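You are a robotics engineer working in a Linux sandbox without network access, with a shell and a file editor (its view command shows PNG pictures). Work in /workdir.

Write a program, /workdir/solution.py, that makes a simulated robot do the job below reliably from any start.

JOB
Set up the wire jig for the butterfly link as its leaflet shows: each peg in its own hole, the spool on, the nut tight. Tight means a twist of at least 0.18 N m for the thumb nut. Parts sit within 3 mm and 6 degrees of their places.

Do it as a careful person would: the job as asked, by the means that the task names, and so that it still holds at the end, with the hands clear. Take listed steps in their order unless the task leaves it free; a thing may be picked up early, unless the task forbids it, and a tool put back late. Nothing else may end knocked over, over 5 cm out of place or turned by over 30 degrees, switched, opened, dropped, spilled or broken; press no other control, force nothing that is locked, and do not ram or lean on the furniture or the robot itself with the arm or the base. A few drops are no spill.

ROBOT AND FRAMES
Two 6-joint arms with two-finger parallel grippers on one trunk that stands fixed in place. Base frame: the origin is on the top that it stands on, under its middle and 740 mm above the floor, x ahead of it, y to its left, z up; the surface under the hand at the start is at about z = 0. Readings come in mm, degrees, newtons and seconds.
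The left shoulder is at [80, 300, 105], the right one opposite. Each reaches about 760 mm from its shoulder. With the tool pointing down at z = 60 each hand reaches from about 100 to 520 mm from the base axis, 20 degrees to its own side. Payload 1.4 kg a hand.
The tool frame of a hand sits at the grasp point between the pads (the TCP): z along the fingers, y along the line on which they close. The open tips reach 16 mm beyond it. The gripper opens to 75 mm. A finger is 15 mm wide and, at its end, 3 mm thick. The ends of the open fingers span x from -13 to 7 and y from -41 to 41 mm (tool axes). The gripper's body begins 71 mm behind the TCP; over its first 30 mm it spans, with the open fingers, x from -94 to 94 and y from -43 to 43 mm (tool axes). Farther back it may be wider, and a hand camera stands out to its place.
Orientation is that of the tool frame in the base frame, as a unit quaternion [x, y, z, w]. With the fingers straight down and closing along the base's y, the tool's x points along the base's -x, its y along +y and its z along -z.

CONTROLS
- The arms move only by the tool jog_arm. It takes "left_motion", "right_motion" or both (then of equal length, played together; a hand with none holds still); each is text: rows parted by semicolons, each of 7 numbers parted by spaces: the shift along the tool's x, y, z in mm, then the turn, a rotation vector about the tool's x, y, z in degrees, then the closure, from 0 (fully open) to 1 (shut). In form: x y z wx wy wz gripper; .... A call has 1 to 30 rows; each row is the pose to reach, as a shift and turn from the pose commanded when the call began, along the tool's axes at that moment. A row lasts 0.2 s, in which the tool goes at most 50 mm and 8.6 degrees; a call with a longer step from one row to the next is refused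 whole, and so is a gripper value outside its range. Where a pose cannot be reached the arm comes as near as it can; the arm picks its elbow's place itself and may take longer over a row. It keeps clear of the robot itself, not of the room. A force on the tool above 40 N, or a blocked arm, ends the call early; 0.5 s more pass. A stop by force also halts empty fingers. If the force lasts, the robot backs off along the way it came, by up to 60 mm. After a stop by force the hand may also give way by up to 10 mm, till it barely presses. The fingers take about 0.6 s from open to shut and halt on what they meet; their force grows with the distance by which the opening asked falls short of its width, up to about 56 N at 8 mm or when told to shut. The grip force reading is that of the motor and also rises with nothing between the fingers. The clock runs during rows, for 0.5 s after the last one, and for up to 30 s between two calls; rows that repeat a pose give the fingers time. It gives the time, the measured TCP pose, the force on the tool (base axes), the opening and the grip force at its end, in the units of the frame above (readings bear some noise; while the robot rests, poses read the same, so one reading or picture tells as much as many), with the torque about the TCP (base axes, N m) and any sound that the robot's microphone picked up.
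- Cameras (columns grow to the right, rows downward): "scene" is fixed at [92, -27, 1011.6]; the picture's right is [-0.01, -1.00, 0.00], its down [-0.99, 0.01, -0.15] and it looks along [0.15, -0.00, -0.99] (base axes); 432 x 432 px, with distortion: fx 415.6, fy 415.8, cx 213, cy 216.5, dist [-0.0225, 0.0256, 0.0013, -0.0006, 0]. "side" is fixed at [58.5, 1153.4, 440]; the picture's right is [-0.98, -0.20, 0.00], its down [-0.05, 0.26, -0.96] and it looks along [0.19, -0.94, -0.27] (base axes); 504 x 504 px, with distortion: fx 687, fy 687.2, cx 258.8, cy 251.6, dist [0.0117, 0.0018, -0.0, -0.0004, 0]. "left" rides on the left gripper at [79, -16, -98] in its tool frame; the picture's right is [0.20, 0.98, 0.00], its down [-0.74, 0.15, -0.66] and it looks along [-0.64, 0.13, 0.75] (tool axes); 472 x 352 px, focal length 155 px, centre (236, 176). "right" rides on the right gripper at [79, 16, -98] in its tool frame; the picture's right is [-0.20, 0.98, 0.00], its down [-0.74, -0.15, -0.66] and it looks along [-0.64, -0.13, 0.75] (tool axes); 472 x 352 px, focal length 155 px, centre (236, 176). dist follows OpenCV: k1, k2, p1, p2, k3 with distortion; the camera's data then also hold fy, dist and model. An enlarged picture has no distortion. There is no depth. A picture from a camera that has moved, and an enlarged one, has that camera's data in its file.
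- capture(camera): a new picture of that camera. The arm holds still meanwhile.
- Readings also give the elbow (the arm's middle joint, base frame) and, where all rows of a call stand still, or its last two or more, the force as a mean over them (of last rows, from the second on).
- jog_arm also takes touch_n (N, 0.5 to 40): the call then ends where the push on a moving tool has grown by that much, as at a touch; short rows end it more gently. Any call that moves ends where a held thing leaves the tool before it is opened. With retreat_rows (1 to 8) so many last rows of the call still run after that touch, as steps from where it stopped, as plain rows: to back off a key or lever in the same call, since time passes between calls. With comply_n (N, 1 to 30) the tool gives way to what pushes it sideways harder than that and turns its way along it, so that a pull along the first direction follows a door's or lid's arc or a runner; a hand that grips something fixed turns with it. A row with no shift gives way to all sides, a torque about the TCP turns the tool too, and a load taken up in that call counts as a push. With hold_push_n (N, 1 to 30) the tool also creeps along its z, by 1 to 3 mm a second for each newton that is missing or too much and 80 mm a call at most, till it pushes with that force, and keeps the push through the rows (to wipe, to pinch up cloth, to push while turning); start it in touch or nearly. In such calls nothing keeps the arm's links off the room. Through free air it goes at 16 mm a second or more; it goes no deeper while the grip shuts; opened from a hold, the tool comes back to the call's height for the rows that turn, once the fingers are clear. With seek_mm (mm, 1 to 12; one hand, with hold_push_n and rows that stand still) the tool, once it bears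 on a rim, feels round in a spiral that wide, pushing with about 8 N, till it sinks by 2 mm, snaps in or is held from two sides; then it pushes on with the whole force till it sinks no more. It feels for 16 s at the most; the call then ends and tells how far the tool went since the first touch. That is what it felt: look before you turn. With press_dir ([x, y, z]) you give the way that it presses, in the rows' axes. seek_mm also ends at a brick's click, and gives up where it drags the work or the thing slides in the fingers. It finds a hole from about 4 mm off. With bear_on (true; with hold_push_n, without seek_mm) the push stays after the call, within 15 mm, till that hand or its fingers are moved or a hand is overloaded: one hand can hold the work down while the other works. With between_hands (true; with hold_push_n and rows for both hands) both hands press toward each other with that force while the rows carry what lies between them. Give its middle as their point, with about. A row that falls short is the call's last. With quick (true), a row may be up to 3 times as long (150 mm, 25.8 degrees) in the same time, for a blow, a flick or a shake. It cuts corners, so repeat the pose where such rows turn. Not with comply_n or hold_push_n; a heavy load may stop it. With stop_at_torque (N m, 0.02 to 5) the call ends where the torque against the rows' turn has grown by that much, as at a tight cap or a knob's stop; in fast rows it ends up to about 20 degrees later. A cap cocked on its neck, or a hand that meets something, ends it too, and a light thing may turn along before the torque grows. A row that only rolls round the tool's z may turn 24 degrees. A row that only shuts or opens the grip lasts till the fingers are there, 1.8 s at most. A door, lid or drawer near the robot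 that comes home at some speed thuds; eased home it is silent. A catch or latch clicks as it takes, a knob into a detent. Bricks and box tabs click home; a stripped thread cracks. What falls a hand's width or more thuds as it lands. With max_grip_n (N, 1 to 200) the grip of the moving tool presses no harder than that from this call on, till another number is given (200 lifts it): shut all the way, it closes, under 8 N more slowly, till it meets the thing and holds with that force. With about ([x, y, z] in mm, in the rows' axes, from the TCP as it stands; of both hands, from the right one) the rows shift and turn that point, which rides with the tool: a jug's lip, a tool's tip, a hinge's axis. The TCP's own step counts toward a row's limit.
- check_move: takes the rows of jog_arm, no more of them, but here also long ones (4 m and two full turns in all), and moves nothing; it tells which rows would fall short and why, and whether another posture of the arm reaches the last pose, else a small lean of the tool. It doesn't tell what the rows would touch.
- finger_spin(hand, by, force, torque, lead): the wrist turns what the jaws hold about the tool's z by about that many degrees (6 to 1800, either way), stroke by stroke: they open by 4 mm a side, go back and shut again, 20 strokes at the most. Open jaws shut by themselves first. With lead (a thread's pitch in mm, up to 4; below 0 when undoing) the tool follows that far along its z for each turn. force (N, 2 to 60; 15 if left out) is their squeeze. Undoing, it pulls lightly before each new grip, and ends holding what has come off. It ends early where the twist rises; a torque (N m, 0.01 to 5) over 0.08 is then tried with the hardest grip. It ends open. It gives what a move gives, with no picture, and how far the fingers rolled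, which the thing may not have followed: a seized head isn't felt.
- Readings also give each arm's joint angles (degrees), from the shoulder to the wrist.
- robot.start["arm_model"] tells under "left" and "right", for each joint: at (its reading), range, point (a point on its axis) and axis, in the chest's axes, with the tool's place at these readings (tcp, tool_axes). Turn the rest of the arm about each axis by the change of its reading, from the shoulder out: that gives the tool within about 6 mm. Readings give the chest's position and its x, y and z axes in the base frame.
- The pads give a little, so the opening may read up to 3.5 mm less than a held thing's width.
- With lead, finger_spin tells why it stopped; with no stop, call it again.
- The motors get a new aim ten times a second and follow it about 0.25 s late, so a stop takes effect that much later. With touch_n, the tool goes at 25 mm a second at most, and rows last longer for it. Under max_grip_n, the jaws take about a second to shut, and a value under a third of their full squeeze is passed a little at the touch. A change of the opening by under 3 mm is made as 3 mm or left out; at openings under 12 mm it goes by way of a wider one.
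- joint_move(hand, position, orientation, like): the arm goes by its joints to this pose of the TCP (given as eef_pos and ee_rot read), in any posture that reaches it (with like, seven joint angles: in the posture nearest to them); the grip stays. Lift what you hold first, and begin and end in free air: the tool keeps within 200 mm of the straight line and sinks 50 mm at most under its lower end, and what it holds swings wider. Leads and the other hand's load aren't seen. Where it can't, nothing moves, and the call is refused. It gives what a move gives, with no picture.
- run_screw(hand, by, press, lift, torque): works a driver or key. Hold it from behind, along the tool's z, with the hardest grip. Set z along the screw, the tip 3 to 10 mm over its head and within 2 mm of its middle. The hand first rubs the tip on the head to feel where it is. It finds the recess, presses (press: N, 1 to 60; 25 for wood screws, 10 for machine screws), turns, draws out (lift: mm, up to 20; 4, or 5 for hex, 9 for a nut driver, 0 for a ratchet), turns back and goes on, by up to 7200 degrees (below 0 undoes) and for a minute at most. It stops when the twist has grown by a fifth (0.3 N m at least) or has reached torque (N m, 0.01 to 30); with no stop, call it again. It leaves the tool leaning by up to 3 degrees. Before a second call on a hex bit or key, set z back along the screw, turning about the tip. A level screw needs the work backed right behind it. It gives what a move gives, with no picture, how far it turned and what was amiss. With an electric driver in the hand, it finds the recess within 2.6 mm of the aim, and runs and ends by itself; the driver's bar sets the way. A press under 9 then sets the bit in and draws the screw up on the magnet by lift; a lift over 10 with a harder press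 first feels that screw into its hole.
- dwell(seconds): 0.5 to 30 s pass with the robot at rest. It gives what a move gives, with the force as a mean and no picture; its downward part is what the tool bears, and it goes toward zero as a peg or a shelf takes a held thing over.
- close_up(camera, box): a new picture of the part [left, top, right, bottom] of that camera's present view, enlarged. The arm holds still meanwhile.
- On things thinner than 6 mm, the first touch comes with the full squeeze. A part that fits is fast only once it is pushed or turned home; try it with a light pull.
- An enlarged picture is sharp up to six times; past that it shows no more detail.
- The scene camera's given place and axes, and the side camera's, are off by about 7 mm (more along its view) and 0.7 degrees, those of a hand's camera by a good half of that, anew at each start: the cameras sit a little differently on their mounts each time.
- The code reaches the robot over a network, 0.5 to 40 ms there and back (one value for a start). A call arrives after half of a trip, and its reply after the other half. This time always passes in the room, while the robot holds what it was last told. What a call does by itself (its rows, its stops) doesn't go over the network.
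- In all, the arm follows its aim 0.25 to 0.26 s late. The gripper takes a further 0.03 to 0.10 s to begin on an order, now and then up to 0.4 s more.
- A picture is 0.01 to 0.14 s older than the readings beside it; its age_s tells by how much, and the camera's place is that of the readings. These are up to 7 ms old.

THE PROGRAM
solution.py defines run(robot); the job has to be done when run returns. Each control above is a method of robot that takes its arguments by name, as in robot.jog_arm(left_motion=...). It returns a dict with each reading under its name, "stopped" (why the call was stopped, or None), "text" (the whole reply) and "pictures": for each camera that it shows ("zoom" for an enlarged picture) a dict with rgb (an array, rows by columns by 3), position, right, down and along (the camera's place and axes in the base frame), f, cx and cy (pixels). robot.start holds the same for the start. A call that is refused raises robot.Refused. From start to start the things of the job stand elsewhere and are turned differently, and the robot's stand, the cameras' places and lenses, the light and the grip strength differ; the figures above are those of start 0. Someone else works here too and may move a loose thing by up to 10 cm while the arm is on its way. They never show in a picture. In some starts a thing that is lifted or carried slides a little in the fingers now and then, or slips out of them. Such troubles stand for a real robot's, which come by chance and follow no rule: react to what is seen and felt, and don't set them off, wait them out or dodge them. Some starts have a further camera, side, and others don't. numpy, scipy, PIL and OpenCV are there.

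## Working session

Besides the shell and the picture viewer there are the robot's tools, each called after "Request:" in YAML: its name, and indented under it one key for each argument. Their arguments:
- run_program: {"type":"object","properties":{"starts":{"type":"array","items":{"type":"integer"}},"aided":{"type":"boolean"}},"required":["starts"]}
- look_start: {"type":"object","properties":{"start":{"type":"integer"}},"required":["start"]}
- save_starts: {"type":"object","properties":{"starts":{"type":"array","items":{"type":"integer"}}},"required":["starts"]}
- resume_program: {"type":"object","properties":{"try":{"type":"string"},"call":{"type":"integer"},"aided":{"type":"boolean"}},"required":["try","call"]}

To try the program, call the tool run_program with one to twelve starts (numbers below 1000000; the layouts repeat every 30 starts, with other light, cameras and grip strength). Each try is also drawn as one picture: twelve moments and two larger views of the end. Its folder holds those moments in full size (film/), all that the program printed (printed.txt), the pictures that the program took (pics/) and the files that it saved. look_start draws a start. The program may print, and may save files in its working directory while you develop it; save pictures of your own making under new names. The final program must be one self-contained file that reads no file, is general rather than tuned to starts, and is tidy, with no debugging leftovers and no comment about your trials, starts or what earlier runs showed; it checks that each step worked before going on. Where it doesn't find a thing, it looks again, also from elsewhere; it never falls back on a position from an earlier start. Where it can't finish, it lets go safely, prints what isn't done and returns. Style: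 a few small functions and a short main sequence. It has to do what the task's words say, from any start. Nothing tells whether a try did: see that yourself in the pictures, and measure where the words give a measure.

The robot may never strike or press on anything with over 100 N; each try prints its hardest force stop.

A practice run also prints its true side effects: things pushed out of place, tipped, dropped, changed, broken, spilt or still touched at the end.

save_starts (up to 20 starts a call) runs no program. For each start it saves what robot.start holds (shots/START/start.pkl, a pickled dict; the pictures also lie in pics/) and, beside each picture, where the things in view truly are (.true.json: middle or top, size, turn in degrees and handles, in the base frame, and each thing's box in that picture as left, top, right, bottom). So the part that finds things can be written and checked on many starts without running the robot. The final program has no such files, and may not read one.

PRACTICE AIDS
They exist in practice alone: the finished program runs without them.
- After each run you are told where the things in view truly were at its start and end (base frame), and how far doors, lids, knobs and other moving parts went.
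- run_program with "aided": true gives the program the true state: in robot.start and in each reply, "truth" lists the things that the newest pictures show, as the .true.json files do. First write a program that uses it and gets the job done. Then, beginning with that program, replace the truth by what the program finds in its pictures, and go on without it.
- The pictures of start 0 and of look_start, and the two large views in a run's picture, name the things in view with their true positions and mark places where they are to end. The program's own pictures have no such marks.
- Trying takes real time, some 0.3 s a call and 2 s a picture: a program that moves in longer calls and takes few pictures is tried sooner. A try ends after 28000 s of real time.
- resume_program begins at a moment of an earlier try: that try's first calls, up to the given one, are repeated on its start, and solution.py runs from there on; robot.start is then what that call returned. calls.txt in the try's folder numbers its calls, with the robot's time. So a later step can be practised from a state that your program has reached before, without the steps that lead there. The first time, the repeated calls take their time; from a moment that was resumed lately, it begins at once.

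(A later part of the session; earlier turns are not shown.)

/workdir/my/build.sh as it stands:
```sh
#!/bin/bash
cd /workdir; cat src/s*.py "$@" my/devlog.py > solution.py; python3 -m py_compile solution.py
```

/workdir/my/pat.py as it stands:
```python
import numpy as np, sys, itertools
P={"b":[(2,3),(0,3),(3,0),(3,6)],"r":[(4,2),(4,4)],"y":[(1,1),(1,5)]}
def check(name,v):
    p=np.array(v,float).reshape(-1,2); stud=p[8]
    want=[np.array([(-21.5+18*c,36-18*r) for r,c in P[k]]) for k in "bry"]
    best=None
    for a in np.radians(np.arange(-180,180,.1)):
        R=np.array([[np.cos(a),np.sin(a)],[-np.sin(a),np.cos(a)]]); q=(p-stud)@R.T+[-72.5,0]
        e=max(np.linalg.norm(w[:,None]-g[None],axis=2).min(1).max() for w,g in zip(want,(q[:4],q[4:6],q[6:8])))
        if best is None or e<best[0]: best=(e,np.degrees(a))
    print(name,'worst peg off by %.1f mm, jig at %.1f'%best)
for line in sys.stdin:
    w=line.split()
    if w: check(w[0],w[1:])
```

```bash
cd /workdir && my/build.sh && rm -rf my/src_v14 && cp -r src my/src_v14 && cat my/sum.sh && df -h /workdir | tail -1
```

```text
#!/bin/bash
# summary of runs: sum.sh 015
for d in /workdir/runs/$1*; do echo "== $(basename $d) $(grep -c SEATED $d/notes.txt) seated"; grep -E "TROUBLE|BLOCKED|seek|PRESS|TWISTS|DONE|Trouble|Error|meeting|lay |laid" $d/notes.txt | grep -v "raise " | cut -c1-${2:-170}; done
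/dev/vda        252G   24G   58G  29% /
```

Request:
run_program:
  starts: [5010,5011,5012,5013,5014,5015,5016,5017,5018,5019]

```text
start 5010: the program ran to its end; ended at 1273 s after 937 calls; force stops 0; side effects: none; picture: runs/060_start5010/film.png
truly, at the start (base frame, mm): small blue peg middle [166.0, -132.0, 15.0], turned -131.0 degrees; small blue peg middle [197.0, 52.0, 15.0], turned 40.0 degrees; small blue peg middle [436.0, -78.0, 25.0], turned -22.0 degrees; small blue peg middle [178.0, 88.0, 15.0], turned 149.0 degrees; medium red peg middle [392.0, 26.0, 25.0], turned 8.0 degrees; medium red peg middle [429.0, -171.0, 25.0], turned 71.0 degrees; large yellow peg middle [238.0, -253.0, 15.0], turned 32.0 degrees; large yellow peg middle [445.0, -10.0, 25.0], turned 154.0 degrees; copper wire spool middle [446.0, 221.0, 25.0], turned 96.0 degrees; brake collar middle [293.0, 279.0, 15.0], turned -116.0 degrees; thumb nut middle [226.0, 271.0, 17.0], turned -6.0 degrees; teal t-shirt middle [308.0, -470.0, 36.0], its own corners (two of the hem, then the upper outer ends) [[307.0, -549.0, 5.0], [304.0, -476.0, 5.0], [410.0, -427.0, 5.0], [228.0, -519.0, 5.0]], the middle of its top edge [337.0, -387.0, 9.0], 20% lying open; white basket middle [317.0, -473.0, 43.0], turned -4.0 degrees; wire jig middle [300.0, 82.0, 46.0], turned -94.0 degrees; short white ring cone middle [638.0, -325.0, 28.0], turned -94.0 degrees; tall white ring cone middle [671.0, -282.0, 40.0], turned -94.0 degrees
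truly, at the end (base frame, mm): small blue peg middle [334.0, 47.0, 32.0], turned -86.0 degrees; small blue peg middle [284.0, 105.0, 32.0], turned 64.0 degrees; small blue peg middle [276.0, -3.0, 32.0], turned -7.0 degrees; small blue peg middle [298.0, 50.0, 32.0], turned 88.0 degrees; medium red peg middle [263.0, 70.0, 32.0], turned -98.0 degrees; medium red peg middle [261.0, 34.0, 32.0], turned 63.0 degrees; large yellow peg middle [313.0, 13.0, 32.0], turned -97.0 degrees; large yellow peg middle [319.0, 84.0, 32.0], turned 168.0 degrees; copper wire spool middle [305.0, 155.0, 43.0], turned -165.0 degrees; brake collar middle [305.0, 155.0, 62.0], turned -115.0 degrees; thumb nut middle [305.0, 154.0, 74.0], turned -10.0 degrees; teal t-shirt middle [308.0, -470.0, 36.0], its own corners (two of the hem, then the upper outer ends) [[307.0, -549.0, 5.0], [304.0, -476.0, 5.0], [410.0, -427.0, 5.0], [228.0, -519.0, 5.0]], the middle of its top edge [337.0, -387.0, 9.0], 20% lying open; white basket middle [317.0, -473.0, 43.0], turned -4.0 degrees; wire jig middle [300.0, 82.0, 46.0], turned -94.0 degrees
Trying again: the red peg is not where it was.

start 5011: the program ran to its end; ended at 1077 s after 800 calls; force stops 0; side effects: none; picture: runs/060_start5011/film.png
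truly, at the start (base frame, mm): small blue peg middle [162.0, -128.0, 15.0], turned -103.0 degrees; small blue peg middle [235.0, -233.0, 25.0], turned 136.0 degrees; small blue peg middle [431.0, 82.0, 25.0], turned 102.0 degrees; small blue peg middle [197.0, -189.0, 15.0], turned 60.0 degrees; medium red peg middle [476.0, -127.0, 25.0], turned 105.0 degrees; medium red peg middle [448.0, -246.0, 20.0], turned 99.0 degrees; large yellow peg middle [226.0, -303.0, 15.0], turned -173.0 degrees; large yellow peg middle [419.0, 9.0, 25.0], turned 22.0 degrees; copper wire spool middle [369.0, 190.0, 25.0], turned -86.0 degrees; brake collar middle [294.0, 231.0, 15.0], turned -148.0 degrees; thumb nut middle [200.0, 141.0, 17.0], turned 8.0 degrees; short brown ring cone middle [636.0, 327.0, 28.0], turned -86.0 degrees; teal t-shirt middle [371.0, -549.0, 36.0], its own corners (two of the hem, then the upper outer ends) [[380.0, -627.0, 5.0], [368.0, -556.0, 5.0], [466.0, -493.0, 5.0], [297.0, -608.0, 5.0]], the middle of its top edge [388.0, -463.0, 9.0], 20% lying open; white basket middle [380.0, -551.0, 43.0], turned 4.0 degrees; green project board middle [341.0, -7.0, 13.0], turned -86.0 degrees; short beige ring cone middle [629.0, 436.0, 28.0], turned -86.0 degrees
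truly, at the end (base frame, mm): small blue peg middle [329.0, -33.0, 32.0], turned -119.0 degrees; small blue peg middle [293.0, -36.0, 32.0], turned 165.0 degrees; small blue peg middle [278.0, -91.0, 32.0], turned 71.0 degrees; small blue peg middle [272.0, 18.0, 32.0], turned 16.0 degrees; medium red peg middle [256.0, -20.0, 32.0], turned 134.0 degrees; medium red peg middle [258.0, -56.0, 32.0], turned 26.0 degrees; large yellow peg middle [309.0, 1.0, 32.0], turned -180.0 degrees; large yellow peg middle [313.0, -70.0, 32.0], turned 7.0 degrees; copper wire spool middle [287.0, 69.0, 43.0], turned -63.0 degrees; brake collar middle [287.0, 70.0, 62.0], turned -134.0 degrees; thumb nut middle [287.0, 69.0, 74.0], turned 58.0 degrees; teal t-shirt middle [371.0, -549.0, 36.0], its own corners (two of the hem, then the upper outer ends) [[380.0, -627.0, 5.0], [368.0, -556.0, 5.0], [466.0, -493.0, 5.0], [297.0, -608.0, 5.0]], the middle of its top edge [388.0, -463.0, 9.0], 20% lying open; white basket middle [380.0, -551.0, 43.0], turned 4.0 degrees

start 5012: the program ran to its end; ended at 952 s after 713 calls; force stops 0; side effects: none; picture: runs/060_start5012/film.png
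truly, at the start (base frame, mm): small blue peg middle [222.0, -202.0, 25.0], turned 50.0 degrees; small blue peg middle [185.0, -146.0, 15.0], turned 97.0 degrees; small blue peg middle [476.0, -58.0, 25.0], turned -57.0 degrees; small blue peg middle [257.0, -255.0, 15.0], turned -163.0 degrees; medium red peg middle [489.0, 24.0, 25.0], turned 57.0 degrees; medium red peg middle [428.0, -277.0, 15.0], turned 142.0 degrees; large yellow peg middle [178.0, -225.0, 15.0], turned -26.0 degrees; large yellow peg middle [423.0, -70.0, 25.0], turned 10.0 degrees; copper wire spool middle [473.0, 158.0, 25.0], turned -20.0 degrees; brake collar middle [311.0, 207.0, 15.0], turned 138.0 degrees; thumb nut middle [231.0, 196.0, 7.0], turned -60.0 degrees; short white ring cone middle [623.0, -414.0, 28.0], turned -98.0 degrees; teal t-shirt middle [285.0, -538.0, 36.0], its own corners (two of the hem, then the upper outer ends) [[279.0, -617.0, 5.0], [280.0, -544.0, 5.0], [389.0, -502.0, 5.0], [201.0, -582.0, 5.0]], the middle of its top edge [319.0, -457.0, 9.0], 20% lying open; green project board middle [361.0, -1.0, 13.0], turned -98.0 degrees; white basket middle [294.0, -542.0, 43.0], turned -8.0 degrees; tall white ring cone middle [659.0, -374.0, 40.0], turned -98.0 degrees
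truly, at the end (base frame, mm): small blue peg middle [344.0, -24.0, 32.0], turned 7.0 degrees; small blue peg middle [309.0, -19.0, 32.0], turned 97.0 degrees; small blue peg middle [298.0, 37.0, 32.0], turned -43.0 degrees; small blue peg middle [283.0, -70.0, 32.0], turned 151.0 degrees; medium red peg middle [270.0, -32.0, 32.0], turned -32.0 degrees; medium red peg middle [276.0, 4.0, 32.0], turned 161.0 degrees; large yellow peg middle [321.0, -57.0, 32.0], turned 20.0 degrees; large yellow peg middle [332.0, 14.0, 32.0], turned 24.0 degrees; copper wire spool middle [323.0, 84.0, 43.0], turned -96.0 degrees; brake collar middle [324.0, 85.0, 62.0], turned -166.0 degrees; thumb nut middle [323.0, 85.0, 74.0], turned -77.0 degrees; teal t-shirt middle [285.0, -538.0, 36.0], its own corners (two of the hem, then the upper outer ends) [[279.0, -617.0, 5.0], [280.0, -544.0, 5.0], [389.0, -502.0, 5.0], [201.0, -582.0, 5.0]], the middle of its top edge [319.0, -457.0, 9.0], 20% lying open; white basket middle [294.0, -542.0, 43.0], turned -8.0 degrees

start 5013: the program ran to its end; ended at 1196 s after 855 calls; force stops 0; side effects: none; picture: runs/060_start5013/film.png
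truly, at the start (base frame, mm): small blue peg middle [220.0, -202.0, 15.0], turned 25.0 degrees; small blue peg middle [209.0, -172.0, 15.0], turned 36.0 degrees; small blue peg middle [462.0, -62.0, 25.0], turned 39.0 degrees; small blue peg middle [354.0, -378.0, 15.0], turned 100.0 degrees; medium red peg middle [416.0, -72.0, 25.0], turned 170.0 degrees; medium red peg middle [426.0, -290.0, 29.0], turned -76.0 degrees; large yellow peg middle [287.0, -372.0, 15.0], turned 44.0 degrees; large yellow peg middle [493.0, -167.0, 25.0], turned -157.0 degrees; copper wire spool middle [444.0, 2.0, 25.0], turned 24.0 degrees; brake collar middle [170.0, 28.0, 13.0], turned -82.0 degrees; thumb nut middle [141.0, 129.0, 11.0], turned -59.0 degrees; short brown ring cone middle [573.0, 313.0, 28.0], turned -76.0 degrees; green project board middle [341.0, -67.0, 13.0], turned -76.0 degrees; tall brown ring cone middle [592.0, 364.0, 40.0], turned -76.0 degrees; wire jig middle [291.0, -72.0, 46.0], turned -76.0 degrees; teal t-shirt middle [464.0, -595.0, 36.0], its own corners (two of the hem, then the upper outer ends) [[488.0, -671.0, 5.0], [463.0, -603.0, 5.0], [549.0, -524.0, 5.0], [403.0, -666.0, 5.0]], the middle of its top edge [467.0, -508.0, 9.0], 20% lying open
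truly, at the end (base frame, mm): small blue peg middle [270.0, -55.0, 32.0], turned 24.0 degrees; small blue peg middle [335.0, -96.0, 32.0], turned 19.0 degrees; small blue peg middle [293.0, -160.0, 32.0], turned 22.0 degrees; small blue peg middle [299.0, -103.0, 32.0], turned 157.0 degrees; medium red peg middle [260.0, -94.0, 32.0], turned 138.0 degrees; medium red peg middle [268.0, -129.0, 32.0], turned -127.0 degrees; large yellow peg middle [309.0, -64.0, 32.0], turned 102.0 degrees; large yellow peg middle [324.0, -135.0, 32.0], turned 142.0 degrees; copper wire spool middle [278.0, -1.0, 43.0], turned 21.0 degrees; brake collar middle [277.0, -1.0, 62.0], turned -42.0 degrees; thumb nut middle [277.0, -1.0, 74.0], turned 158.0 degrees; teal t-shirt middle [464.0, -595.0, 36.0], its own corners (two of the hem, then the upper outer ends) [[488.0, -671.0, 5.0], [463.0, -603.0, 5.0], [549.0, -524.0, 5.0], [403.0, -666.0, 5.0]], the middle of its top edge [467.0, -508.0, 9.0], 20% lying open; white basket middle [474.0, -596.0, 43.0], turned 14.0 degrees; green project board middle [341.0, -68.0, 13.0], turned -76.0 degrees; wire jig middle [293.0, -72.0, 46.0], turned -78.0 degrees
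Trying again: the yellow peg is not where it was.

start 5014: the program ran to its end; ended at 1041 s after 746 calls; force stops 0; side effects: none; picture: runs/060_start5014/film.png
truly, at the start (base frame, mm): small blue peg middle [248.0, -244.0, 15.0], turned 172.0 degrees; small blue peg middle [256.0, -166.0, 25.0], turned 123.0 degrees; small blue peg middle [366.0, -14.0, 25.0], turned 24.0 degrees; small blue peg middle [126.0, -71.0, 15.0], turned -1.0 degrees; medium red peg middle [404.0, -44.0, 25.0], turned 51.0 degrees; medium red peg middle [509.0, -86.0, 25.0], turned 17.0 degrees; large yellow peg middle [293.0, -282.0, 15.0], turned 107.0 degrees; large yellow peg middle [260.0, 148.0, 25.0], turned -121.0 degrees; copper wire spool middle [228.0, 221.0, 25.0], turned -16.0 degrees; brake collar middle [140.0, 244.0, 13.0], turned 153.0 degrees; thumb nut middle [65.0, 112.0, 17.0], turned -27.0 degrees; short brown ring cone middle [309.0, 451.0, 28.0], turned -50.0 degrees; wire jig leaflet middle [485.0, 171.0, 133.0], turned -50.0 degrees; tall brown ring cone middle [303.0, 505.0, 40.0], turned -50.0 degrees; teal t-shirt middle [612.0, -412.0, 36.0], its own corners (two of the hem, then the upper outer ends) [[666.0, -470.0, 5.0], [614.0, -419.0, 5.0], [656.0, -311.0, 5.0], [588.0, -503.0, 5.0]], the middle of its top edge [576.0, -333.0, 9.0], 20% lying open; white basket middle [621.0, -408.0, 43.0], turned 40.0 degrees
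truly, at the end (base frame, mm): small blue peg middle [246.0, -45.0, 32.0], turned -141.0 degrees; small blue peg middle [198.0, -15.0, 32.0], turned 154.0 degrees; small blue peg middle [267.0, -97.0, 32.0], turned 23.0 degrees; small blue peg middle [273.0, -21.0, 32.0], turned -15.0 degrees; medium red peg middle [207.0, -54.0, 32.0], turned 155.0 degrees; medium red peg middle [230.0, -81.0, 32.0], turned -58.0 degrees; large yellow peg middle [283.0, -61.0, 32.0], turned 121.0 degrees; large yellow peg middle [237.0, -5.0, 32.0], turned -134.0 degrees; copper wire spool middle [179.0, 35.0, 43.0], turned 59.0 degrees; brake collar middle [179.0, 36.0, 62.0], turned 15.0 degrees; thumb nut middle [179.0, 36.0, 74.0], turned 63.0 degrees; short beige ring cone middle [238.0, 535.0, 28.0], turned -50.0 degrees; short brown ring cone middle [309.0, 451.0, 28.0], turned -50.0 degrees; tall brown ring cone middle [303.0, 505.0, 40.0], turned -50.0 degrees; wire jig leaflet middle [485.0, 171.0, 133.0], turned -50.0 degrees

start 5015: the program ran to its end; ended at 2104 s after 1489 calls; force stops 0; side effects: none; picture: runs/060_start5015/film.png
truly, at the start (base frame, mm): small blue peg middle [176.0, -178.0, 15.0], turned -115.0 degrees; small blue peg middle [195.0, -206.0, 15.0], turned -140.0 degrees; small blue peg middle [291.0, 122.0, 25.0], turned -23.0 degrees; small blue peg middle [239.0, -318.0, 7.0], turned -52.0 degrees; medium red peg middle [310.0, 164.0, 25.0], turned 101.0 degrees; medium red peg middle [443.0, -230.0, 15.0], turned 35.0 degrees; large yellow peg middle [345.0, -342.0, 15.0], turned 5.0 degrees; large yellow peg middle [414.0, 11.0, 25.0], turned -141.0 degrees; copper wire spool middle [170.0, 174.0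, 25.0], turned -20.0 degrees; brake collar middle [147.0, 82.0, 15.0], turned -146.0 degrees; thumb nut middle [-10.0, 87.0, 7.0], turned 14.0 degrees; short beige ring cone middle [294.0, 509.0, 28.0], turned -55.0 degrees; tall beige ring cone middle [293.0, 563.0, 40.0], turned -55.0 degrees; tall brown ring cone middle [356.0, 472.0, 40.0], turned -55.0 degrees; short brown ring cone middle [357.0, 418.0, 28.0], turned -55.0 degrees; teal t-shirt middle [579.0, -469.0, 36.0], its own corners (two of the hem, then the upper outer ends) [[628.0, -531.0, 5.0], [580.0, -476.0, 5.0], [632.0, -372.0, 5.0], [547.0, -557.0, 5.0]], the middle of its top edge [551.0, -386.0, 9.0], 20% lying open
truly, at the end (base frame, mm): small blue peg middle [248.0, -68.0, 32.0], turned -100.0 degrees; small blue peg middle [278.0, -48.0, 32.0], turned -109.0 degrees; small blue peg middle [203.0, -34.0, 32.0], turned -69.0 degrees; small blue peg middle [264.0, -123.0, 32.0], turned 109.0 degrees; medium red peg middle [229.0, -103.0, 32.0], turned 138.0 degrees; medium red peg middle [208.0, -74.0, 32.0], turned 35.0 degrees; large yellow peg middle [243.0, -28.0, 32.0], turned 76.0 degrees; large yellow peg middle [283.0, -88.0, 32.0], turned -172.0 degrees; copper wire spool middle [189.0, 19.0, 43.0], turned 50.0 degrees; brake collar middle [189.0, 18.0, 62.0], turned 100.0 degrees; thumb nut middle [189.0, 19.0, 74.0], turned 127.0 degrees; short beige ring cone middle [294.0, 509.0, 28.0], turned -55.0 degrees; tall beige ring cone middle [293.0, 563.0, 40.0], turned -55.0 degrees; tall brown ring cone middle [356.0, 472.0, 40.0], turned -55.0 degrees; short brown ring cone middle [357.0, 418.0, 28.0], turned -55.0 degrees; wire jig middle [230.0, -41.0, 46.0], turned -56.0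 degrees
Trying again: stopped in row 5 (right hand): the held thing left the tool; the commanded pose is now the measured one.
Trying again: the blue peg is not where it was.
Trying again: the blue peg is not where it was.
Trying again: the red peg is not where it was.
Trying again: the nut is not where it was.

start 5016: the program ran to its end; ended at 1015 s after 738 calls; force stops 0; side effects: none; picture: runs/060_start5016/film.png
truly, at the start (base frame, mm): small blue peg middle [208.0, -120.0, 25.0], turned -15.0 degrees; small blue peg middle [172.0, -174.0, 7.0], turned 101.0 degrees; small blue peg middle [449.0, 167.0, 25.0], turned 136.0 degrees; small blue peg middle [243.0, -72.0, 25.0], turned -41.0 degrees; medium red peg middle [369.0, 89.0, 25.0], turned -149.0 degrees; medium red peg middle [479.0, -142.0, 25.0], turned -15.0 degrees; large yellow peg middle [267.0, -243.0, 15.0], turned 150.0 degrees; large yellow peg middle [465.0, -6.0, 25.0], turned 34.0 degrees; copper wire spool middle [437.0, 50.0, 25.0], turned 89.0 degrees; brake collar middle [230.0, 322.0, 15.0], turned 43.0 degrees; thumb nut middle [195.0, 229.0, 17.0], turned -30.0 degrees; teal t-shirt middle [378.0, -457.0, 36.0], its own corners (two of the hem, then the upper outer ends) [[391.0, -536.0, 5.0], [376.0, -465.0, 5.0], [471.0, -398.0, 5.0], [307.0, -520.0, 5.0]], the middle of its top edge [393.0, -371.0, 9.0], 20% lying open; white basket middle [388.0, -459.0, 43.0], turned 6.0 degrees; wire jig middle [277.0, 85.0, 46.0], turned -84.0 degrees; short brown ring cone middle [608.0, 428.0, 28.0], turned -84.0 degrees; wire jig leaflet middle [589.0, 83.0, 133.0], turned -83.0 degrees
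truly, at the end (base frame, mm): small blue peg middle [316.0, 56.0, 32.0], turned 16.0 degrees; small blue peg middle [267.0, -3.0, 32.0], turned -99.0 degrees; small blue peg middle [280.0, 52.0, 32.0], turned -147.0 degrees; small blue peg middle [257.0, 104.0, 32.0], turned -84.0 degrees; medium red peg middle [243.0, 66.0, 32.0], turned 102.0 degrees; medium red peg middle [246.0, 31.0, 32.0], turned 106.0 degrees; large yellow peg middle [294.0, 90.0, 32.0], turned -150.0 degrees; large yellow peg middle [302.0, 19.0, 32.0], turned 20.0 degrees; copper wire spool middle [269.0, 156.0, 43.0], turned -134.0 degrees; brake collar middle [269.0, 157.0, 62.0], turned 31.0 degrees; thumb nut middle [269.0, 157.0, 74.0], turned -21.0 degrees; teal t-shirt middle [378.0, -457.0, 36.0], its own corners (two of the hem, then the upper outer ends) [[391.0, -536.0, 5.0], [376.0, -465.0, 5.0], [471.0, -398.0, 5.0], [307.0, -520.0, 5.0]], the middle of its top edge [393.0, -371.0, 9.0], 20% lying open; white basket middle [388.0, -459.0, 43.0], turned 6.0 degrees; wire jig middle [277.0, 85.0, 46.0], turned -84.0 degrees

start 5017: the program ran to its end; ended at 943 s after 703 calls; force stops 0; side effects: none; picture: runs/060_start5017/film.png
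truly, at the start (base frame, mm): small blue peg middle [318.0, -285.0, 15.0], turned 61.0 degrees; small blue peg middle [144.0, -83.0, 15.0], turned 136.0 degrees; small blue peg middle [468.0, -143.0, 25.0], turned 6.0 degrees; small blue peg middle [195.0, 33.0, 25.0], turned -167.0 degrees; medium red peg middle [359.0, -27.0, 25.0], turned -94.0 degrees; medium red peg middle [402.0, -226.0, 15.0], turned 151.0 degrees; large yellow peg middle [264.0, -201.0, 29.0], turned -88.0 degrees; large yellow peg middle [465.0, 18.0, 25.0], turned 6.0 degrees; copper wire spool middle [401.0, 194.0, 25.0], turned 149.0 degrees; brake collar middle [265.0, 311.0, 5.0], turned 1.0 degrees; thumb nut middle [218.0, 235.0, 17.0], turned 157.0 degrees; teal t-shirt middle [338.0, -505.0, 36.0], its own corners (two of the hem, then the upper outer ends) [[345.0, -584.0, 5.0], [335.0, -512.0, 5.0], [435.0, -453.0, 5.0], [263.0, -562.0, 5.0]], the middle of its top edge [359.0, -420.0, 9.0], 20% lying open; white basket middle [348.0, -508.0, 43.0], turned 2.0 degrees; short brown ring cone middle [633.0, 361.0, 28.0], turned -88.0 degrees; short white ring cone middle [653.0, -329.0, 28.0], turned -88.0 degrees; wire jig middle [277.0, 43.0, 46.0], turned -88.0 degrees
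truly, at the end (base frame, mm): small blue peg middle [259.0, 64.0, 32.0], turned 120.0 degrees; small blue peg middle [278.0, 10.0, 32.0], turned 167.0 degrees; small blue peg middle [262.0, -44.0, 32.0], turned -28.0 degrees; small blue peg middle [314.0, 11.0, 32.0], turned -153.0 degrees; medium red peg middle [242.0, 27.0, 32.0], turned -33.0 degrees; medium red peg middle [243.0, -9.0, 32.0], turned 150.0 degrees; large yellow peg middle [295.0, 46.0, 32.0], turned -59.0 degrees; large yellow peg middle [297.0, -25.0, 32.0], turned 7.0 degrees; copper wire spool middle [276.0, 115.0, 43.0], turned -180.0 degrees; brake collar middle [276.0, 115.0, 62.0], turned 76.0 degrees; thumb nut middle [276.0, 115.0, 74.0], turned 149.0 degrees; teal t-shirt middle [338.0, -505.0, 36.0], its own corners (two of the hem, then the upper outer ends) [[345.0, -584.0, 5.0], [335.0, -512.0, 5.0], [435.0, -453.0, 5.0], [263.0, -562.0, 5.0]], the middle of its top edge [359.0, -420.0, 9.0], 20% lying open; white basket middle [348.0, -508.0, 43.0], turned 2.0 degrees; wire jig middle [278.0, 43.0, 46.0], turned -89.0 degrees

start 5018: the program ran to its end; ended at 1000 s after 743 calls; force stops 0; side effects: none; picture: runs/060_start5018/film.png
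truly, at the start (base frame, mm): small blue peg middle [306.0, -280.0, 15.0], turned -99.0 degrees; small blue peg middle [205.0, -178.0, 25.0], turned -10.0 degrees; small blue peg middle [410.0, -157.0, 25.0], turned -91.0 degrees; small blue peg middle [344.0, -268.0, 15.0], turned 155.0 degrees; medium red peg middle [476.0, 101.0, 25.0], turned -141.0 degrees; medium red peg middle [453.0, -235.0, 25.0], turned 55.0 degrees; large yellow peg middle [250.0, -269.0, 15.0], turned -164.0 degrees; large yellow peg middle [402.0, -102.0, 25.0], turned -156.0 degrees; copper wire spool middle [437.0, 217.0, 25.0], turned -38.0 degrees; brake collar middle [272.0, 176.0, 15.0], turned -105.0 degrees; thumb nut middle [204.0, 211.0, 17.0], turned -68.0 degrees; teal t-shirt middle [339.0, -538.0, 36.0], its own corners (two of the hem, then the upper outer ends) [[343.0, -617.0, 5.0], [335.0, -545.0, 5.0], [437.0, -489.0, 5.0], [262.0, -593.0, 5.0]], the middle of its top edge [362.0, -454.0, 9.0], 20% lying open; white basket middle [348.0, -541.0, 43.0], turned 0.0 degrees; short brown ring cone middle [658.0, 319.0, 28.0], turned -90.0 degrees; green project board middle [343.0, 4.0, 13.0], turned -90.0 degrees; short white ring cone middle [658.0, -371.0, 28.0], turned -90.0 degrees
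truly, at the end (base frame, mm): small blue peg middle [329.0, -21.0, 32.0], turned -48.0 degrees; small blue peg middle [293.0, -20.0, 32.0], turned -12.0 degrees; small blue peg middle [276.0, 34.0, 32.0], turned 67.0 degrees; small blue peg middle [275.0, -74.0, 32.0], turned 109.0 degrees; medium red peg middle [257.0, -38.0, 32.0], turned 144.0 degrees; medium red peg middle [257.0, -3.0, 32.0], turned 85.0 degrees; large yellow peg middle [311.0, -57.0, 32.0], turned 168.0 degrees; large yellow peg middle [311.0, 15.0, 32.0], turned 141.0 degrees; copper wire spool middle [294.0, 84.0, 43.0], turned -19.0 degrees; brake collar middle [294.0, 85.0, 62.0], turned -96.0 degrees; thumb nut middle [294.0, 84.0, 74.0], turned -38.0 degrees; teal t-shirt middle [339.0, -538.0, 36.0], its own corners (two of the hem, then the upper outer ends) [[343.0, -617.0, 5.0], [335.0, -545.0, 5.0], [437.0, -489.0, 5.0], [262.0, -593.0, 5.0]], the middle of its top edge [362.0, -454.0, 9.0], 20% lying open; white basket middle [348.0, -541.0, 43.0], turned 0.0 degrees
Trying again: the spool is not where it was.

start 5019: the program ran to its end; ended at 1125 s after 837 calls; force stops 0; side effects: none; picture: runs/060_start5019/film.png
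truly, at the start (base frame, mm): small blue peg middle [174.0, 115.0, 15.0], turned 89.0 degrees; small blue peg middle [182.0, -33.0, 15.0], turned -98.0 degrees; small blue peg middle [425.0, 69.0, 25.0], turned -22.0 degrees; small blue peg middle [151.0, 8.0, 15.0], turned -168.0 degrees; medium red peg middle [404.0, 130.0, 25.0], turned 120.0 degrees; medium red peg middle [429.0, -88.0, 20.0], turned -92.0 degrees; large yellow peg middle [190.0, -121.0, 15.0], turned 130.0 degrees; large yellow peg middle [376.0, 228.0, 25.0], turned 179.0 degrees; copper wire spool middle [420.0, 306.0, 25.0], turned -44.0 degrees; brake collar middle [190.0, 270.0, 11.0], turned 92.0 degrees; thumb nut middle [230.0, 401.0, 11.0], turned 39.0 degrees; teal t-shirt middle [342.0, -408.0, 36.0], its own corners (two of the hem, then the upper outer ends) [[347.0, -487.0, 5.0], [338.0, -415.0, 5.0], [440.0, -357.0, 5.0], [266.0, -464.0, 5.0]], the middle of its top edge [364.0, -324.0, 9.0], 20% lying open; white basket middle [351.0, -411.0, 43.0], turned 1.0 degrees; wire jig middle [288.0, 141.0, 46.0], turned -89.0 degrees; green project board middle [338.0, 134.0, 13.0], turned -89.0 degrees; wire jig leaflet middle [605.0, 149.0, 133.0], turned -88.0 degrees
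truly, at the end (base frame, mm): small blue peg middle [325.0, 109.0, 32.0], turned 119.0 degrees; small blue peg middle [270.0, 162.0, 32.0], turned -53.0 degrees; small blue peg middle [271.0, 54.0, 32.0], turned -129.0 degrees; small blue peg middle [289.0, 109.0, 32.0], turned -139.0 degrees; medium red peg middle [253.0, 126.0, 32.0], turned 21.0 degrees; medium red peg middle [253.0, 90.0, 32.0], turned 141.0 degrees; large yellow peg middle [307.0, 73.0, 32.0], turned 69.0 degrees; large yellow peg middle [307.0, 145.0, 32.0], turned 165.0 degrees; copper wire spool middle [288.0, 213.0, 43.0], turned -44.0 degrees; brake collar middle [288.0, 213.0, 62.0], turned -156.0 degrees; thumb nut middle [288.0, 214.0, 74.0], turned -47.0 degrees; teal t-shirt middle [342.0, -408.0, 36.0], its own corners (two of the hem, then the upper outer ends) [[347.0, -487.0, 5.0], [338.0, -415.0, 5.0], [440.0, -357.0, 5.0], [266.0, -464.0, 5.0]], the middle of its top edge [364.0, -324.0, 9.0], 20% lying open; white basket middle [351.0, -411.0, 43.0], turned 1.0 degrees; wire jig middle [289.0, 141.0, 46.0], turned -89.0 degrees; green project board middle [338.0, 134.0, 13.0], turned -89.0 degrees
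```

```bash
cd /workdir && python3 my/pat.py <<'E'
5010 334 47 284 105 276 -3 298 50 263 70 261 34 313 13 319 84 305 155
5011 329 -33 293 -36 278 -91 272 18 256 -20 258 -56 309 1 313 -70 287 69
5012 344 -24 309 -19 298 37 283 -70 270 -32 276 4 321 -57 332 14 323 84
5013 270 -55 335 -96 293 -160 299 -103 260 -94 268 -129 309 -64 324 -135 278 -1
5014 246 -45 198 -15 267 -97 273 -21 207 -54 230 -81 283 -61 237 -5 179 35
5015 248 -68 278 -48 203 -34 264 -123 229 -103 208 -74 243 -28 283 -88 189 19
5016 316 56 267 -3 280 52 257 104 243 66 246 31 294 90 302 19 269 156
5017 259 64 278 10 262 -44 314 11 242 27 243 -9 295 46 297 -25 276 115
5018 329 -21 293 -20 276 34 275 -74 257 -38 257 -3 311 -57 311 15 294 84
5019 325 109 270 162 271 54 289 109 253 126 253 90 307 73 307 145 288 213
E
for d in runs/060*; do echo "$(basename $d) $(grep TWISTS $d/notes.txt | sed -E 's/np.float64//g' | awk '{print $3, $(NF-1), $NF}')"; done; bash my/sum.sh 060_start5015 130 | grep -v TWISTS; cat my/final.sh
```

```text
5010 worst peg off by 1.1 mm, jig at -93.7
5011 worst peg off by 0.9 mm, jig at -86.8
5012 worst peg off by 1.4 mm, jig at -98.0
5013 worst peg off by 1.1 mm, jig at -78.4
5014 worst peg off by 1.6 mm, jig at -49.7
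5015 worst peg off by 0.8 mm, jig at -55.8
5016 worst peg off by 1.4 mm, jig at -84.0
5017 worst peg off by 0.7 mm, jig at -88.7
5018 worst peg off by 1.0 mm, jig at -90.5
5019 worst peg off by 1.0 mm, jig at -89.4
060_start5010 0.30 0.31, 0.31]
060_start5011 0.31 0.33, 0.36]
060_start5012 0.31 0.31, 0.39]
060_start5013 0.31 0.34, 0.37]
060_start5014 0.31 0.31, 0.33]
060_start5015 0.33 0.33, 0.35]
060_start5016 0.31 0.35, 0.35]
060_start5017 0.31 0.36, 0.37]
060_start5018 0.30 0.35, 0.37]
060_start5019 0.31 0.37, 0.39]
== 060_start5015 18 seated
272 lay [ 25. 110.  17.] [1. 0. 0.] 1.63
275 TROUBLE stopped in row 5 (right hand): the held thing left the tool; the commanded pose is now the measured one
360 TROUBLE the blue peg is not where it was
510 TROUBLE the blue peg is not where it was
698 meeting 0.90 38.12 [-14.09  68.37 137.65] [-0.77 -0.14  0.62] [ 44.74 -25.51 131.83  24.45  89.    64.78] [ 27.9    8.07 112.4
923 TROUBLE the red peg is not where it was
1016 meeting 0.94 34.31 [-13.77  70.57 138.22] [-0.74  0.03  0.68] [ 36.6  -19.15 125.19  30.6   74.24  58.67] [ 27.54   8.54 113.
1199 TROUBLE the nut is not where it was
1299 lay [-65.  110.   14.5] [ 0.  0. -1.] 3.48
1318 laid [ 1.4  -5.07 -2.5 ]
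1340 meeting 0.54 78.13 [ 29.24  96.24 201.64] [ 0.86 -0.5   0.09] [ 16.41  -5.54 126.36 -10.47  12.09  -4.24] [ 21.6   -1.6  142.
1489 DONE
#!/bin/bash
cd /workdir; cat src/s*.py | grep -v '#dbg$' > solution.py; python3 -m py_compile solution.py
```

```bash
cd /workdir && cat src/s3_arm.py src/s4_plan.py | grep -v '#dbg'
```

```text
# ---------------------------------------------------------------- the arms

JOINTS = [0, 1, 3, 4, 5, 6]
OPEN = 75.
TIP = 16.
STAND_PLATE = np.array([[-38., -102, 0], [38, 102, 4]])
WRIST, POLE = np.array([[-45., 0, -157]]), np.array([[-42., 0, 150], [-125, 0, 450]])
PADS = np.array([.5, 0, TIP - 4])
ASKED_STOPS = {"stop_at_torque": "torque", "seek_mm": "sank", "touch_n": "as was asked"}


def finger_back(z):
    """Tool x of a finger's sloping edge; its straight edge, toward the camera, is at x = 7."""
    return np.interp(z, [-50, -38, -14, TIP], [-97, -56, -28.5, -5])


@functools.lru_cache(maxsize=300)
def hand_spheres(opening, side):
    """Spheres (x, y, z, radius) that outline the hand in the tool frame, padded away from the tips."""
    spheres = []
    for z, sign in itertools.product([16, 13, 10, 6, 2, -3, -9, -16, -24, -32, -40, -50, -60], (-1, 1)):
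        thickness, pad = 3 + (TIP - z) * .25, (TIP - z) * .06
        for x in np.linspace(finger_back(z), 7, 4 + int((TIP - z) / 10)):
            spheres += [(x, sign * (opening / 2 + y), z, pad) for y in (0, thickness)]
    reach = max(38., opening / 2 + 18)
    spheres += [(x, y * reach, -73, 16) for x in (-82, -55, -28, -2) for y in (-1, -.5, 0, .5, 1)]
    spheres += [(-43, 0, z, 36) for z in (-105, -135, -165, -195)] + [(-82, 0, -102, 24)]
    spheres += [(x, -side * 12, -120 + x * .12, 12) for x in (5, 25, 45, 65)] + [(84, -side * 20, -110, 26)]
    return np.array(spheres, float)


def camera_pose(picture):
    axes = np.column_stack([picture["right"], picture["down"], picture["along"]])
    return frame(Rotation.from_matrix(axes).as_matrix(), picture["position"])


class Arm:
    """One arm: its kinematics, the errors found in them, and its moves."""

    def __init__(self, cell, name):
        self.cell, self.name, self.side = cell, name, 1 if name == "left" else -1
        start = cell.robot.start
        model = start["arm_model"][name]
        self.home, self.limits = np.array(model["at"])[JOINTS], np.array(model["range"])[JOINTS]
        self.points = np.array(model["point"])[JOINTS] + start["chest position"]
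        self.axes = unit(np.array(model["axis"])[JOINTS])
        self.home_pose = frame(Rotation.from_matrix(np.array(model["tool_axes"]).T).as_matrix(),
                               np.add(model["tcp"], start["chest position"]))
        self.mount = inv(self.reading) @ camera_pose(start["pictures"][name])
        self.lens, self.offsets, self.stand_error = self.mount, np.zeros(6), np.zeros(3)
        self.tool_error, self.local = np.eye(4), np.eye(4)
        self.parked = self.folded(0)
        self.closure, self.held, self.idle_force = 0., None, 0.

    @property
    def reading(self):
        state = self.cell.state
        return frame(Rotation.from_quat(state[self.name + "_ee_rot"]).as_matrix(), state[self.name + "_eef_pos"])

    @property
    def joints(self):
        return np.array(self.cell.state[self.name + "_joint angles"])[JOINTS]

    @property
    def opening(self):
        return self.cell.state[self.name + "_opening"]

    @property
    def force(self):
        return self.cell.base[:3, :3] @ self.cell.state[self.name + "_ft_force"]

    @property
    def twist(self):
        """The torque against a clockwise turn about the upright."""
        return self.cell.state[self.name + "_moment"][2]

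    @property
    def pose(self):
        return self.local @ self.corrected(self.reading, self.joints)

    @property
    def load(self):
        """The held part as it lies in the room."""
        return Part(self.held.kind, self.pose @ self.held.pose)

    @property
    def base(self):
        return self.cell.base @ shift(self.stand_error)

    @property
    def foot(self):
        return apply(self.base, self.points[0])

    def folded(self, swing):
        """The posture that is folded over the stand and swung outward by so many degrees."""
        return np.array([swing * self.side * self.axes[0, 2], -35, 108, 80, 90, 0])

    def chain(self, joints):
        """The tool's pose and each joint's point and axis in the base frame."""
        rotation, position, points, axes = np.eye(3), np.zeros(3), [], []
        for point, axis, angle in zip(self.points, self.axes, np.radians(joints - self.home)):
            points.append(rotation @ point + position)
            axes.append(rotation @ axis)
            rotation = rotation @ cv2.Rodrigues(axis * angle)[0]
            position = points[-1] - rotation @ point
        return frame(rotation, position) @ self.home_pose, np.array(points), np.array(axes)

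    def forward(self, joints):
        return self.base @ self.chain(joints + self.offsets)[0] @ self.tool_error

    def corrected(self, reading, joints):
        """Where the tool truly is when the motors read this pose."""
        return self.forward(joints) @ inv(self.chain(joints)[0]) @ reading

    def solve(self, pose, near=None, margin=3.):
        """The joint readings that put the tool at the pose, or None."""
        goal = inv(self.base) @ pose @ inv(self.tool_error)
        if near is None:
            away = goal[:3, 3] - 150 * goal[:3, 2] - self.points[0]
            near = np.array([np.degrees(np.arctan2(away[1], away[0])) * self.axes[0, 2], 20, 85, 55, 90, 0])
        joints, weight, last = near.copy(), np.array([1, 1, 1, 3, 3, 3.]), np.inf
        for _ in range(30):
            tool, points, axes = self.chain(joints + self.offsets)
            twist = np.degrees(cv2.Rodrigues(goal[:3, :3] @ tool[:3, :3].T)[0][:, 0])
            error = np.r_[goal[:3, 3] - tool[:3, 3], twist] * weight
            if norm(error) < .03:
                return joints
            if abs(last - norm(error)) < .005 * last:
                break
            last = norm(error)
            slope = np.vstack([np.radians(np.cross(axes, tool[:3, 3] - points)).T, axes.T]) * weight[:, None]
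            step = np.linalg.solve(slope.T @ slope + .02 * np.eye(6), slope.T @ error)
            joints = np.clip(joints + step * min(1, 35 / np.abs(step).max()),
                             self.limits[:, 0] + margin, self.limits[:, 1] - margin)
        return None

    def slack(self, joints):
        """Degrees to the nearest joint limit."""
        return np.minimum(joints - self.limits[:, 0], self.limits[:, 1] - joints).min()

    def spheres(self, joints, hand):
        """The hand's spheres and those of the links, placed in the room."""
        tool, points, _ = self.chain(joints + self.offsets)
        links = np.vstack([np.linspace(points[1], points[2], 5)[2:4], np.linspace(points[2], points[3], 5), points[4]])
        centres = apply(self.base, np.vstack([apply(tool @ self.tool_error, hand[:, :3]), links]))
        return centres, np.r_[hand[:, 3], [45.] * len(links)]

    def rows(self, steps):
        return "; ".join(" ".join(f"{value:.3f}" for value in (*step, self.closure)) for step in steps)

    def jog(self, steps, **options):
        """Play the rows; gives whether they ended early in a way that the options ask for."""
        stopped = self.cell.call("jog_arm", **{self.name + "_motion": self.rows(steps)}, **options)["stopped"]
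        if stopped and not any(words in stopped for option, words in ASKED_STOPS.items() if option in options):
            raise Trouble(stopped)
        return bool(stopped)

    def steps_to(self, poses):
        """The rows that take the tool from where it is through the poses."""
        joints, steps = self.joints, []
        for pose in poses:
            joints = self.solve(inv(self.local) @ pose, joints, margin=0.)
            if joints is None:
                raise Trouble(f"the {self.name} arm cannot reach there")
            steps.append(unscrew(inv(self.reading) @ self.chain(joints)[0]))
        return steps

    def glide(self, step, **options):
        """Go in a straight line and let the joints come to rest."""
        count = int(np.clip(np.ceil(max(norm(step[:3]) / 10, norm(step[3:]) / 6)), 1, 28))
        return self.jog([step * min(i + 1, count) / count for i in range(count + 2)], **options)

    def move(self, pose, **options):
        return self.glide(*self.steps_to([pose]), **options)

    def nudge(self, vector, **options):
        """Shift the tool without turning it, so that the wrist's friction stays as it is."""
        return self.glide(np.r_[vector @ self.pose[:3, :3], 0, 0, 0], **options)

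    def roll(self, centre, angle, **options):
        """Turn the tool clockwise about the upright through the centre."""
        angles = np.linspace(0, angle, int(np.ceil(abs(angle) / 7.5)) + 1)[1:]
        steps = self.steps_to([turned(self.pose, centre, part_way) for part_way in angles])
        return self.jog(steps + steps[-1:], **options)

    def settle(self, pose, within):
        """Go gently to the pose and make up for what the soft joints leave undone. Ease off at a touch."""
        gain = np.interp(self.joints[2], [35, 65], [.3, .7])
        for _ in range(6):
            miss = apply(pose, PADS) - apply(self.pose, PADS)
            if norm(miss) > 6 or norm(unscrew(inv(self.pose) @ pose)[3:]) > 1.8:
                touched = self.move(pose, touch_n=14)
            else:
                touched = norm(miss) > within and self.nudge(gain * miss, touch_n=14)
            if touched or self.force[2] > self.idle_force + 7:
                self.nudge(2 * UP)
                self.check_arrival(pose, 6)
                pose = shift(max(1, (self.pose - pose)[2, 3]) * UP) @ pose
        self.check_arrival(pose, 6)

    def check_arrival(self, pose, within):
        if norm((self.pose - pose)[:3, 3]) > within:
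            raise Trouble(f"the {self.name} hand did not get there")

    def follow(self, path):
        """Go through a row of joint readings in stretches, each of which makes up for the drift of the last."""
        self.local, planned = np.eye(4), self.reading
        for stretch in np.array_split(path, int(np.ceil(len(path) / 7))):
            drift, poses = unscrew(inv(planned) @ self.reading), [self.chain(joints)[0] for joints in stretch]
            rows = max(len(poses), norm(drift[:3]) / 10, norm(drift[3:]) / 1.2)
            self.jog([unscrew(inv(self.reading) @ pose @ screw(drift * (1 - row / rows))) for row, pose in enumerate(poses, 1)])
            self.check_arrival(self.forward(stretch[-1]), 30)
            planned = poses[-1]
        self.idle_force = self.force[2]

    def grip(self, opening, **options):
        self.closure = float(np.clip(1 - opening / OPEN, 0, 1))
        self.jog([np.zeros(6)] * 2, **options)


# ---------------------------------------------------------------- keeping clear of things

def room_distance(cell, points, ignore=()):
    """Distance from each point to the table, the wall, the furniture, the robot's stands and the parts."""
    x, y, z = points.T
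    leaflet = np.maximum.reduce([(LEAFLET_FOOT - y) * np.cos(LEAFLET_LEAN) + z * np.sin(LEAFLET_LEAN),
                                 LEAFLET_SPAN[0] - x, x - LEAFLET_SPAN[1], z - 270])
    in_base = apply(inv(cell.base), points)
    found = [z, SIDE_WALL - x, leaflet, cylinder_distance(points - STUD * [1, 1, 0], 4, 0, STUD_TOP),
             cylinder_distance(in_base, 56, 0, 45), cylinder_distance(in_base, 40, 0, 90),
             cylinder_distance(in_base + np.outer(z, [.35, 0, 0]), 35, 0, 1000)]
    found += [box_distance(points, box) for box in (BOARD, PLATE, RACK, BASKET)]
    for arm in cell.arms:
        at_stand = in_base - (arm.points[0] + arm.stand_error) * [1, 1, 0]
        found += [box_distance(at_stand, STAND_PLATE), cylinder_distance(at_stand, 40, 0, 60), cylinder_distance(at_stand, 55, 60, 140)]
    around = np.array([points.min(0), points.max(0)])
    found += [part.distance(points) for part in cell.parts if part not in ignore and norm(part.centre - part.centre.clip(*around)) < 90]
    return np.min(found, axis=0)


def loaded_hand(arm):
    """The hand's spheres as it is now, with one for what it holds."""
    hand = hand_spheres(arm.opening, arm.side)
    if arm.held is None:
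        return hand
    shape = arm.held.shape
    return np.vstack([hand, [*arm.held.centre, np.hypot(shape.radius, shape.half)],
                      [*apply(arm.held.pose, [0, 0, -shape.half - shape.stem]), shape.stem_radius]])


def self_room(arm, joints, hand):
    """How well the hand keeps from where the robot, wary of its own upper arm, trunk and feet, would stop it."""
    tool, points, _ = arm.chain(joints)
    limbs = [(points[1], points[2], 35), (points[1], points[1] - UP, 43), (0 * UP, 40 * UP, 57)]
    limbs += [(*(other.points[0] + [[9, -79, -25], [9, 79, -25]]), 34) for other in arm.cell.arms]
    gaps = [(segment_distance(apply(tool, hand[:, :3]), a, b) - radius - hand[:, 3]).min() for a, b, radius in limbs]
    return 2 * min(*gaps, segment_distance(apply(tool, WRIST), *POLE)[0] - 116) - 4


def clearance(arm, joints, hand, ignore=()):
    """How far the arm keeps from the room, the trunk and itself."""
    centres, radii = arm.spheres(joints, hand)
    trunk = cylinder_distance(apply(inv(arm.cell.base), centres), 45, 0, 300)
    return min((np.minimum(room_distance(arm.cell, centres, ignore), trunk) - radii).min(), self_room(arm, joints, hand))


def gap_between(first, second):
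    """The least gap between two sets of spheres."""
    (a, radii_a), (b, radii_b) = first, second
    squares = (a * a).sum(1)[:, None] + (b * b).sum(1) - 2 * a @ b.T
    return (np.sqrt(np.maximum(squares, 0)) - radii_a[:, None] - radii_b).min()


def joint_line(arm, start, goal):
    """Joint readings from start to goal, in steps that fit a row and bowed away from the joints' ends."""
    def line(count):
        straight, bow = np.linspace(start, goal, count + 1), np.sin(np.linspace(0, np.pi, count + 1))[:, None]
        inside = straight.clip(arm.limits[:, 0] + 16, arm.limits[:, 1] - 16)
        return straight + bow * min(1, norm(goal - start) / 60) * (inside - straight)

    poses = [arm.chain(joints)[0] for joints in line(8)]
    steps = np.array([unscrew(inv(a) @ b) for a, b in zip(poses, poses[1:])])
    count = int(np.ceil(8 * max(norm(steps[:, :3], axis=1).max() / 36, norm(steps[:, 3:], axis=1).max() / 7, .01)))
    return list(line(count)[1:])


def raised(arm, joints, height):
    """A posture with the tool so much higher, leaning outward if it has to."""
    pose = arm.forward(joints)
    outward = unit((pose[:3, 3] - arm.foot) * [1, 1, 0])
    for lean in (0, 12, 25):
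        goal = screw(np.r_[pose[:3, 3] + height * (UP - .3 * outward), np.cross(outward, UP) * lean]) @ frame(pose[:3, :3])
        found = arm.solve(goal, joints)
        if found is not None:
            return found
    return joints


def travel(arm, goal):
    """Go to a posture by the shortest of some ways that keep clear of everything."""
    start, hand, other = arm.joints, loaded_hand(arm), arm.cell.other(arm)
    other_spheres = other.spheres(other.joints, loaded_hand(other))

    def room(joints):
        return min(clearance(arm, joints, hand), gap_between(arm.spheres(joints, hand), other_spheres))

    def ways():
        yield [start, goal]
        for height in (30, 60, 100):
            first, last = raised(arm, start, height), raised(arm, goal, height)
            yield from ([start, *stops, goal] for stops in ([first, last], [first], [last]))
            yield [start, first, np.r_[(first[0] + last[0]) / 2, -15, 100, 65, 90, (first[5] + last[5]) / 2], last, goal]
            yield from ([start, first, np.r_[a[:5], b[5]], last, goal] for a, b in ((last, first), (first, last)))
            yield [start, first, *[np.r_[joints[0], arm.parked[1:5], joints[5]] for joints in (first, last)], last, goal]

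    ends, best = (room(start), room(goal)), (-np.inf, None)
    for stops in ways():
        path = [joints for a, b in zip(stops, stops[1:]) for joints in joint_line(arm, a, b)]
        checks = np.vstack([np.linspace(a, b, 3)[1:] for a, b in zip([start] + path, path)])
        wanted = np.minimum.reduce([np.full(len(checks), 22.), ends[0] - 2 + 2. * np.arange(len(checks)),
                                    ends[1] - 2 + 2. * np.arange(len(checks))[::-1]])
        spare = min(room(joints) - least for joints, least in zip(checks, wanted))
        best = max(best, (spare, path), key=lambda way: way[0])
        if spare >= 0:
            break
    if best[0] < -14:
        raise Trouble(f"no clear way for the {arm.name} arm")
    arm.follow(best[1])


def choose_parking(arm):
    """Let the folded arm swing outward as far as the wall allows."""
    for swing in (20, 35, 45, 55):
        centres, radii = arm.spheres(arm.folded(swing), loaded_hand(arm))
        if (centres[:, 0] + radii).max() < SIDE_WALL - 30:
            arm.parked = arm.folded(swing)


def park(arm):
    """Fold the arm over its stand, out of the scene camera's way."""
    if np.abs(arm.joints - arm.parked).max() > 5:
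        travel(arm, arm.parked)


def unfold(arm):
    """Stretch the parked arm toward where it started, as far as there is room."""
    way = itertools.takewhile(lambda joints: clearance(arm, joints, loaded_hand(arm)) > 20, joint_line(arm, arm.joints, arm.home))
    arm.follow([arm.joints, *way])


def heading_from(arm, position):
    away = position - arm.foot
    return np.degrees(np.arctan2(away[1], away[0]))
```

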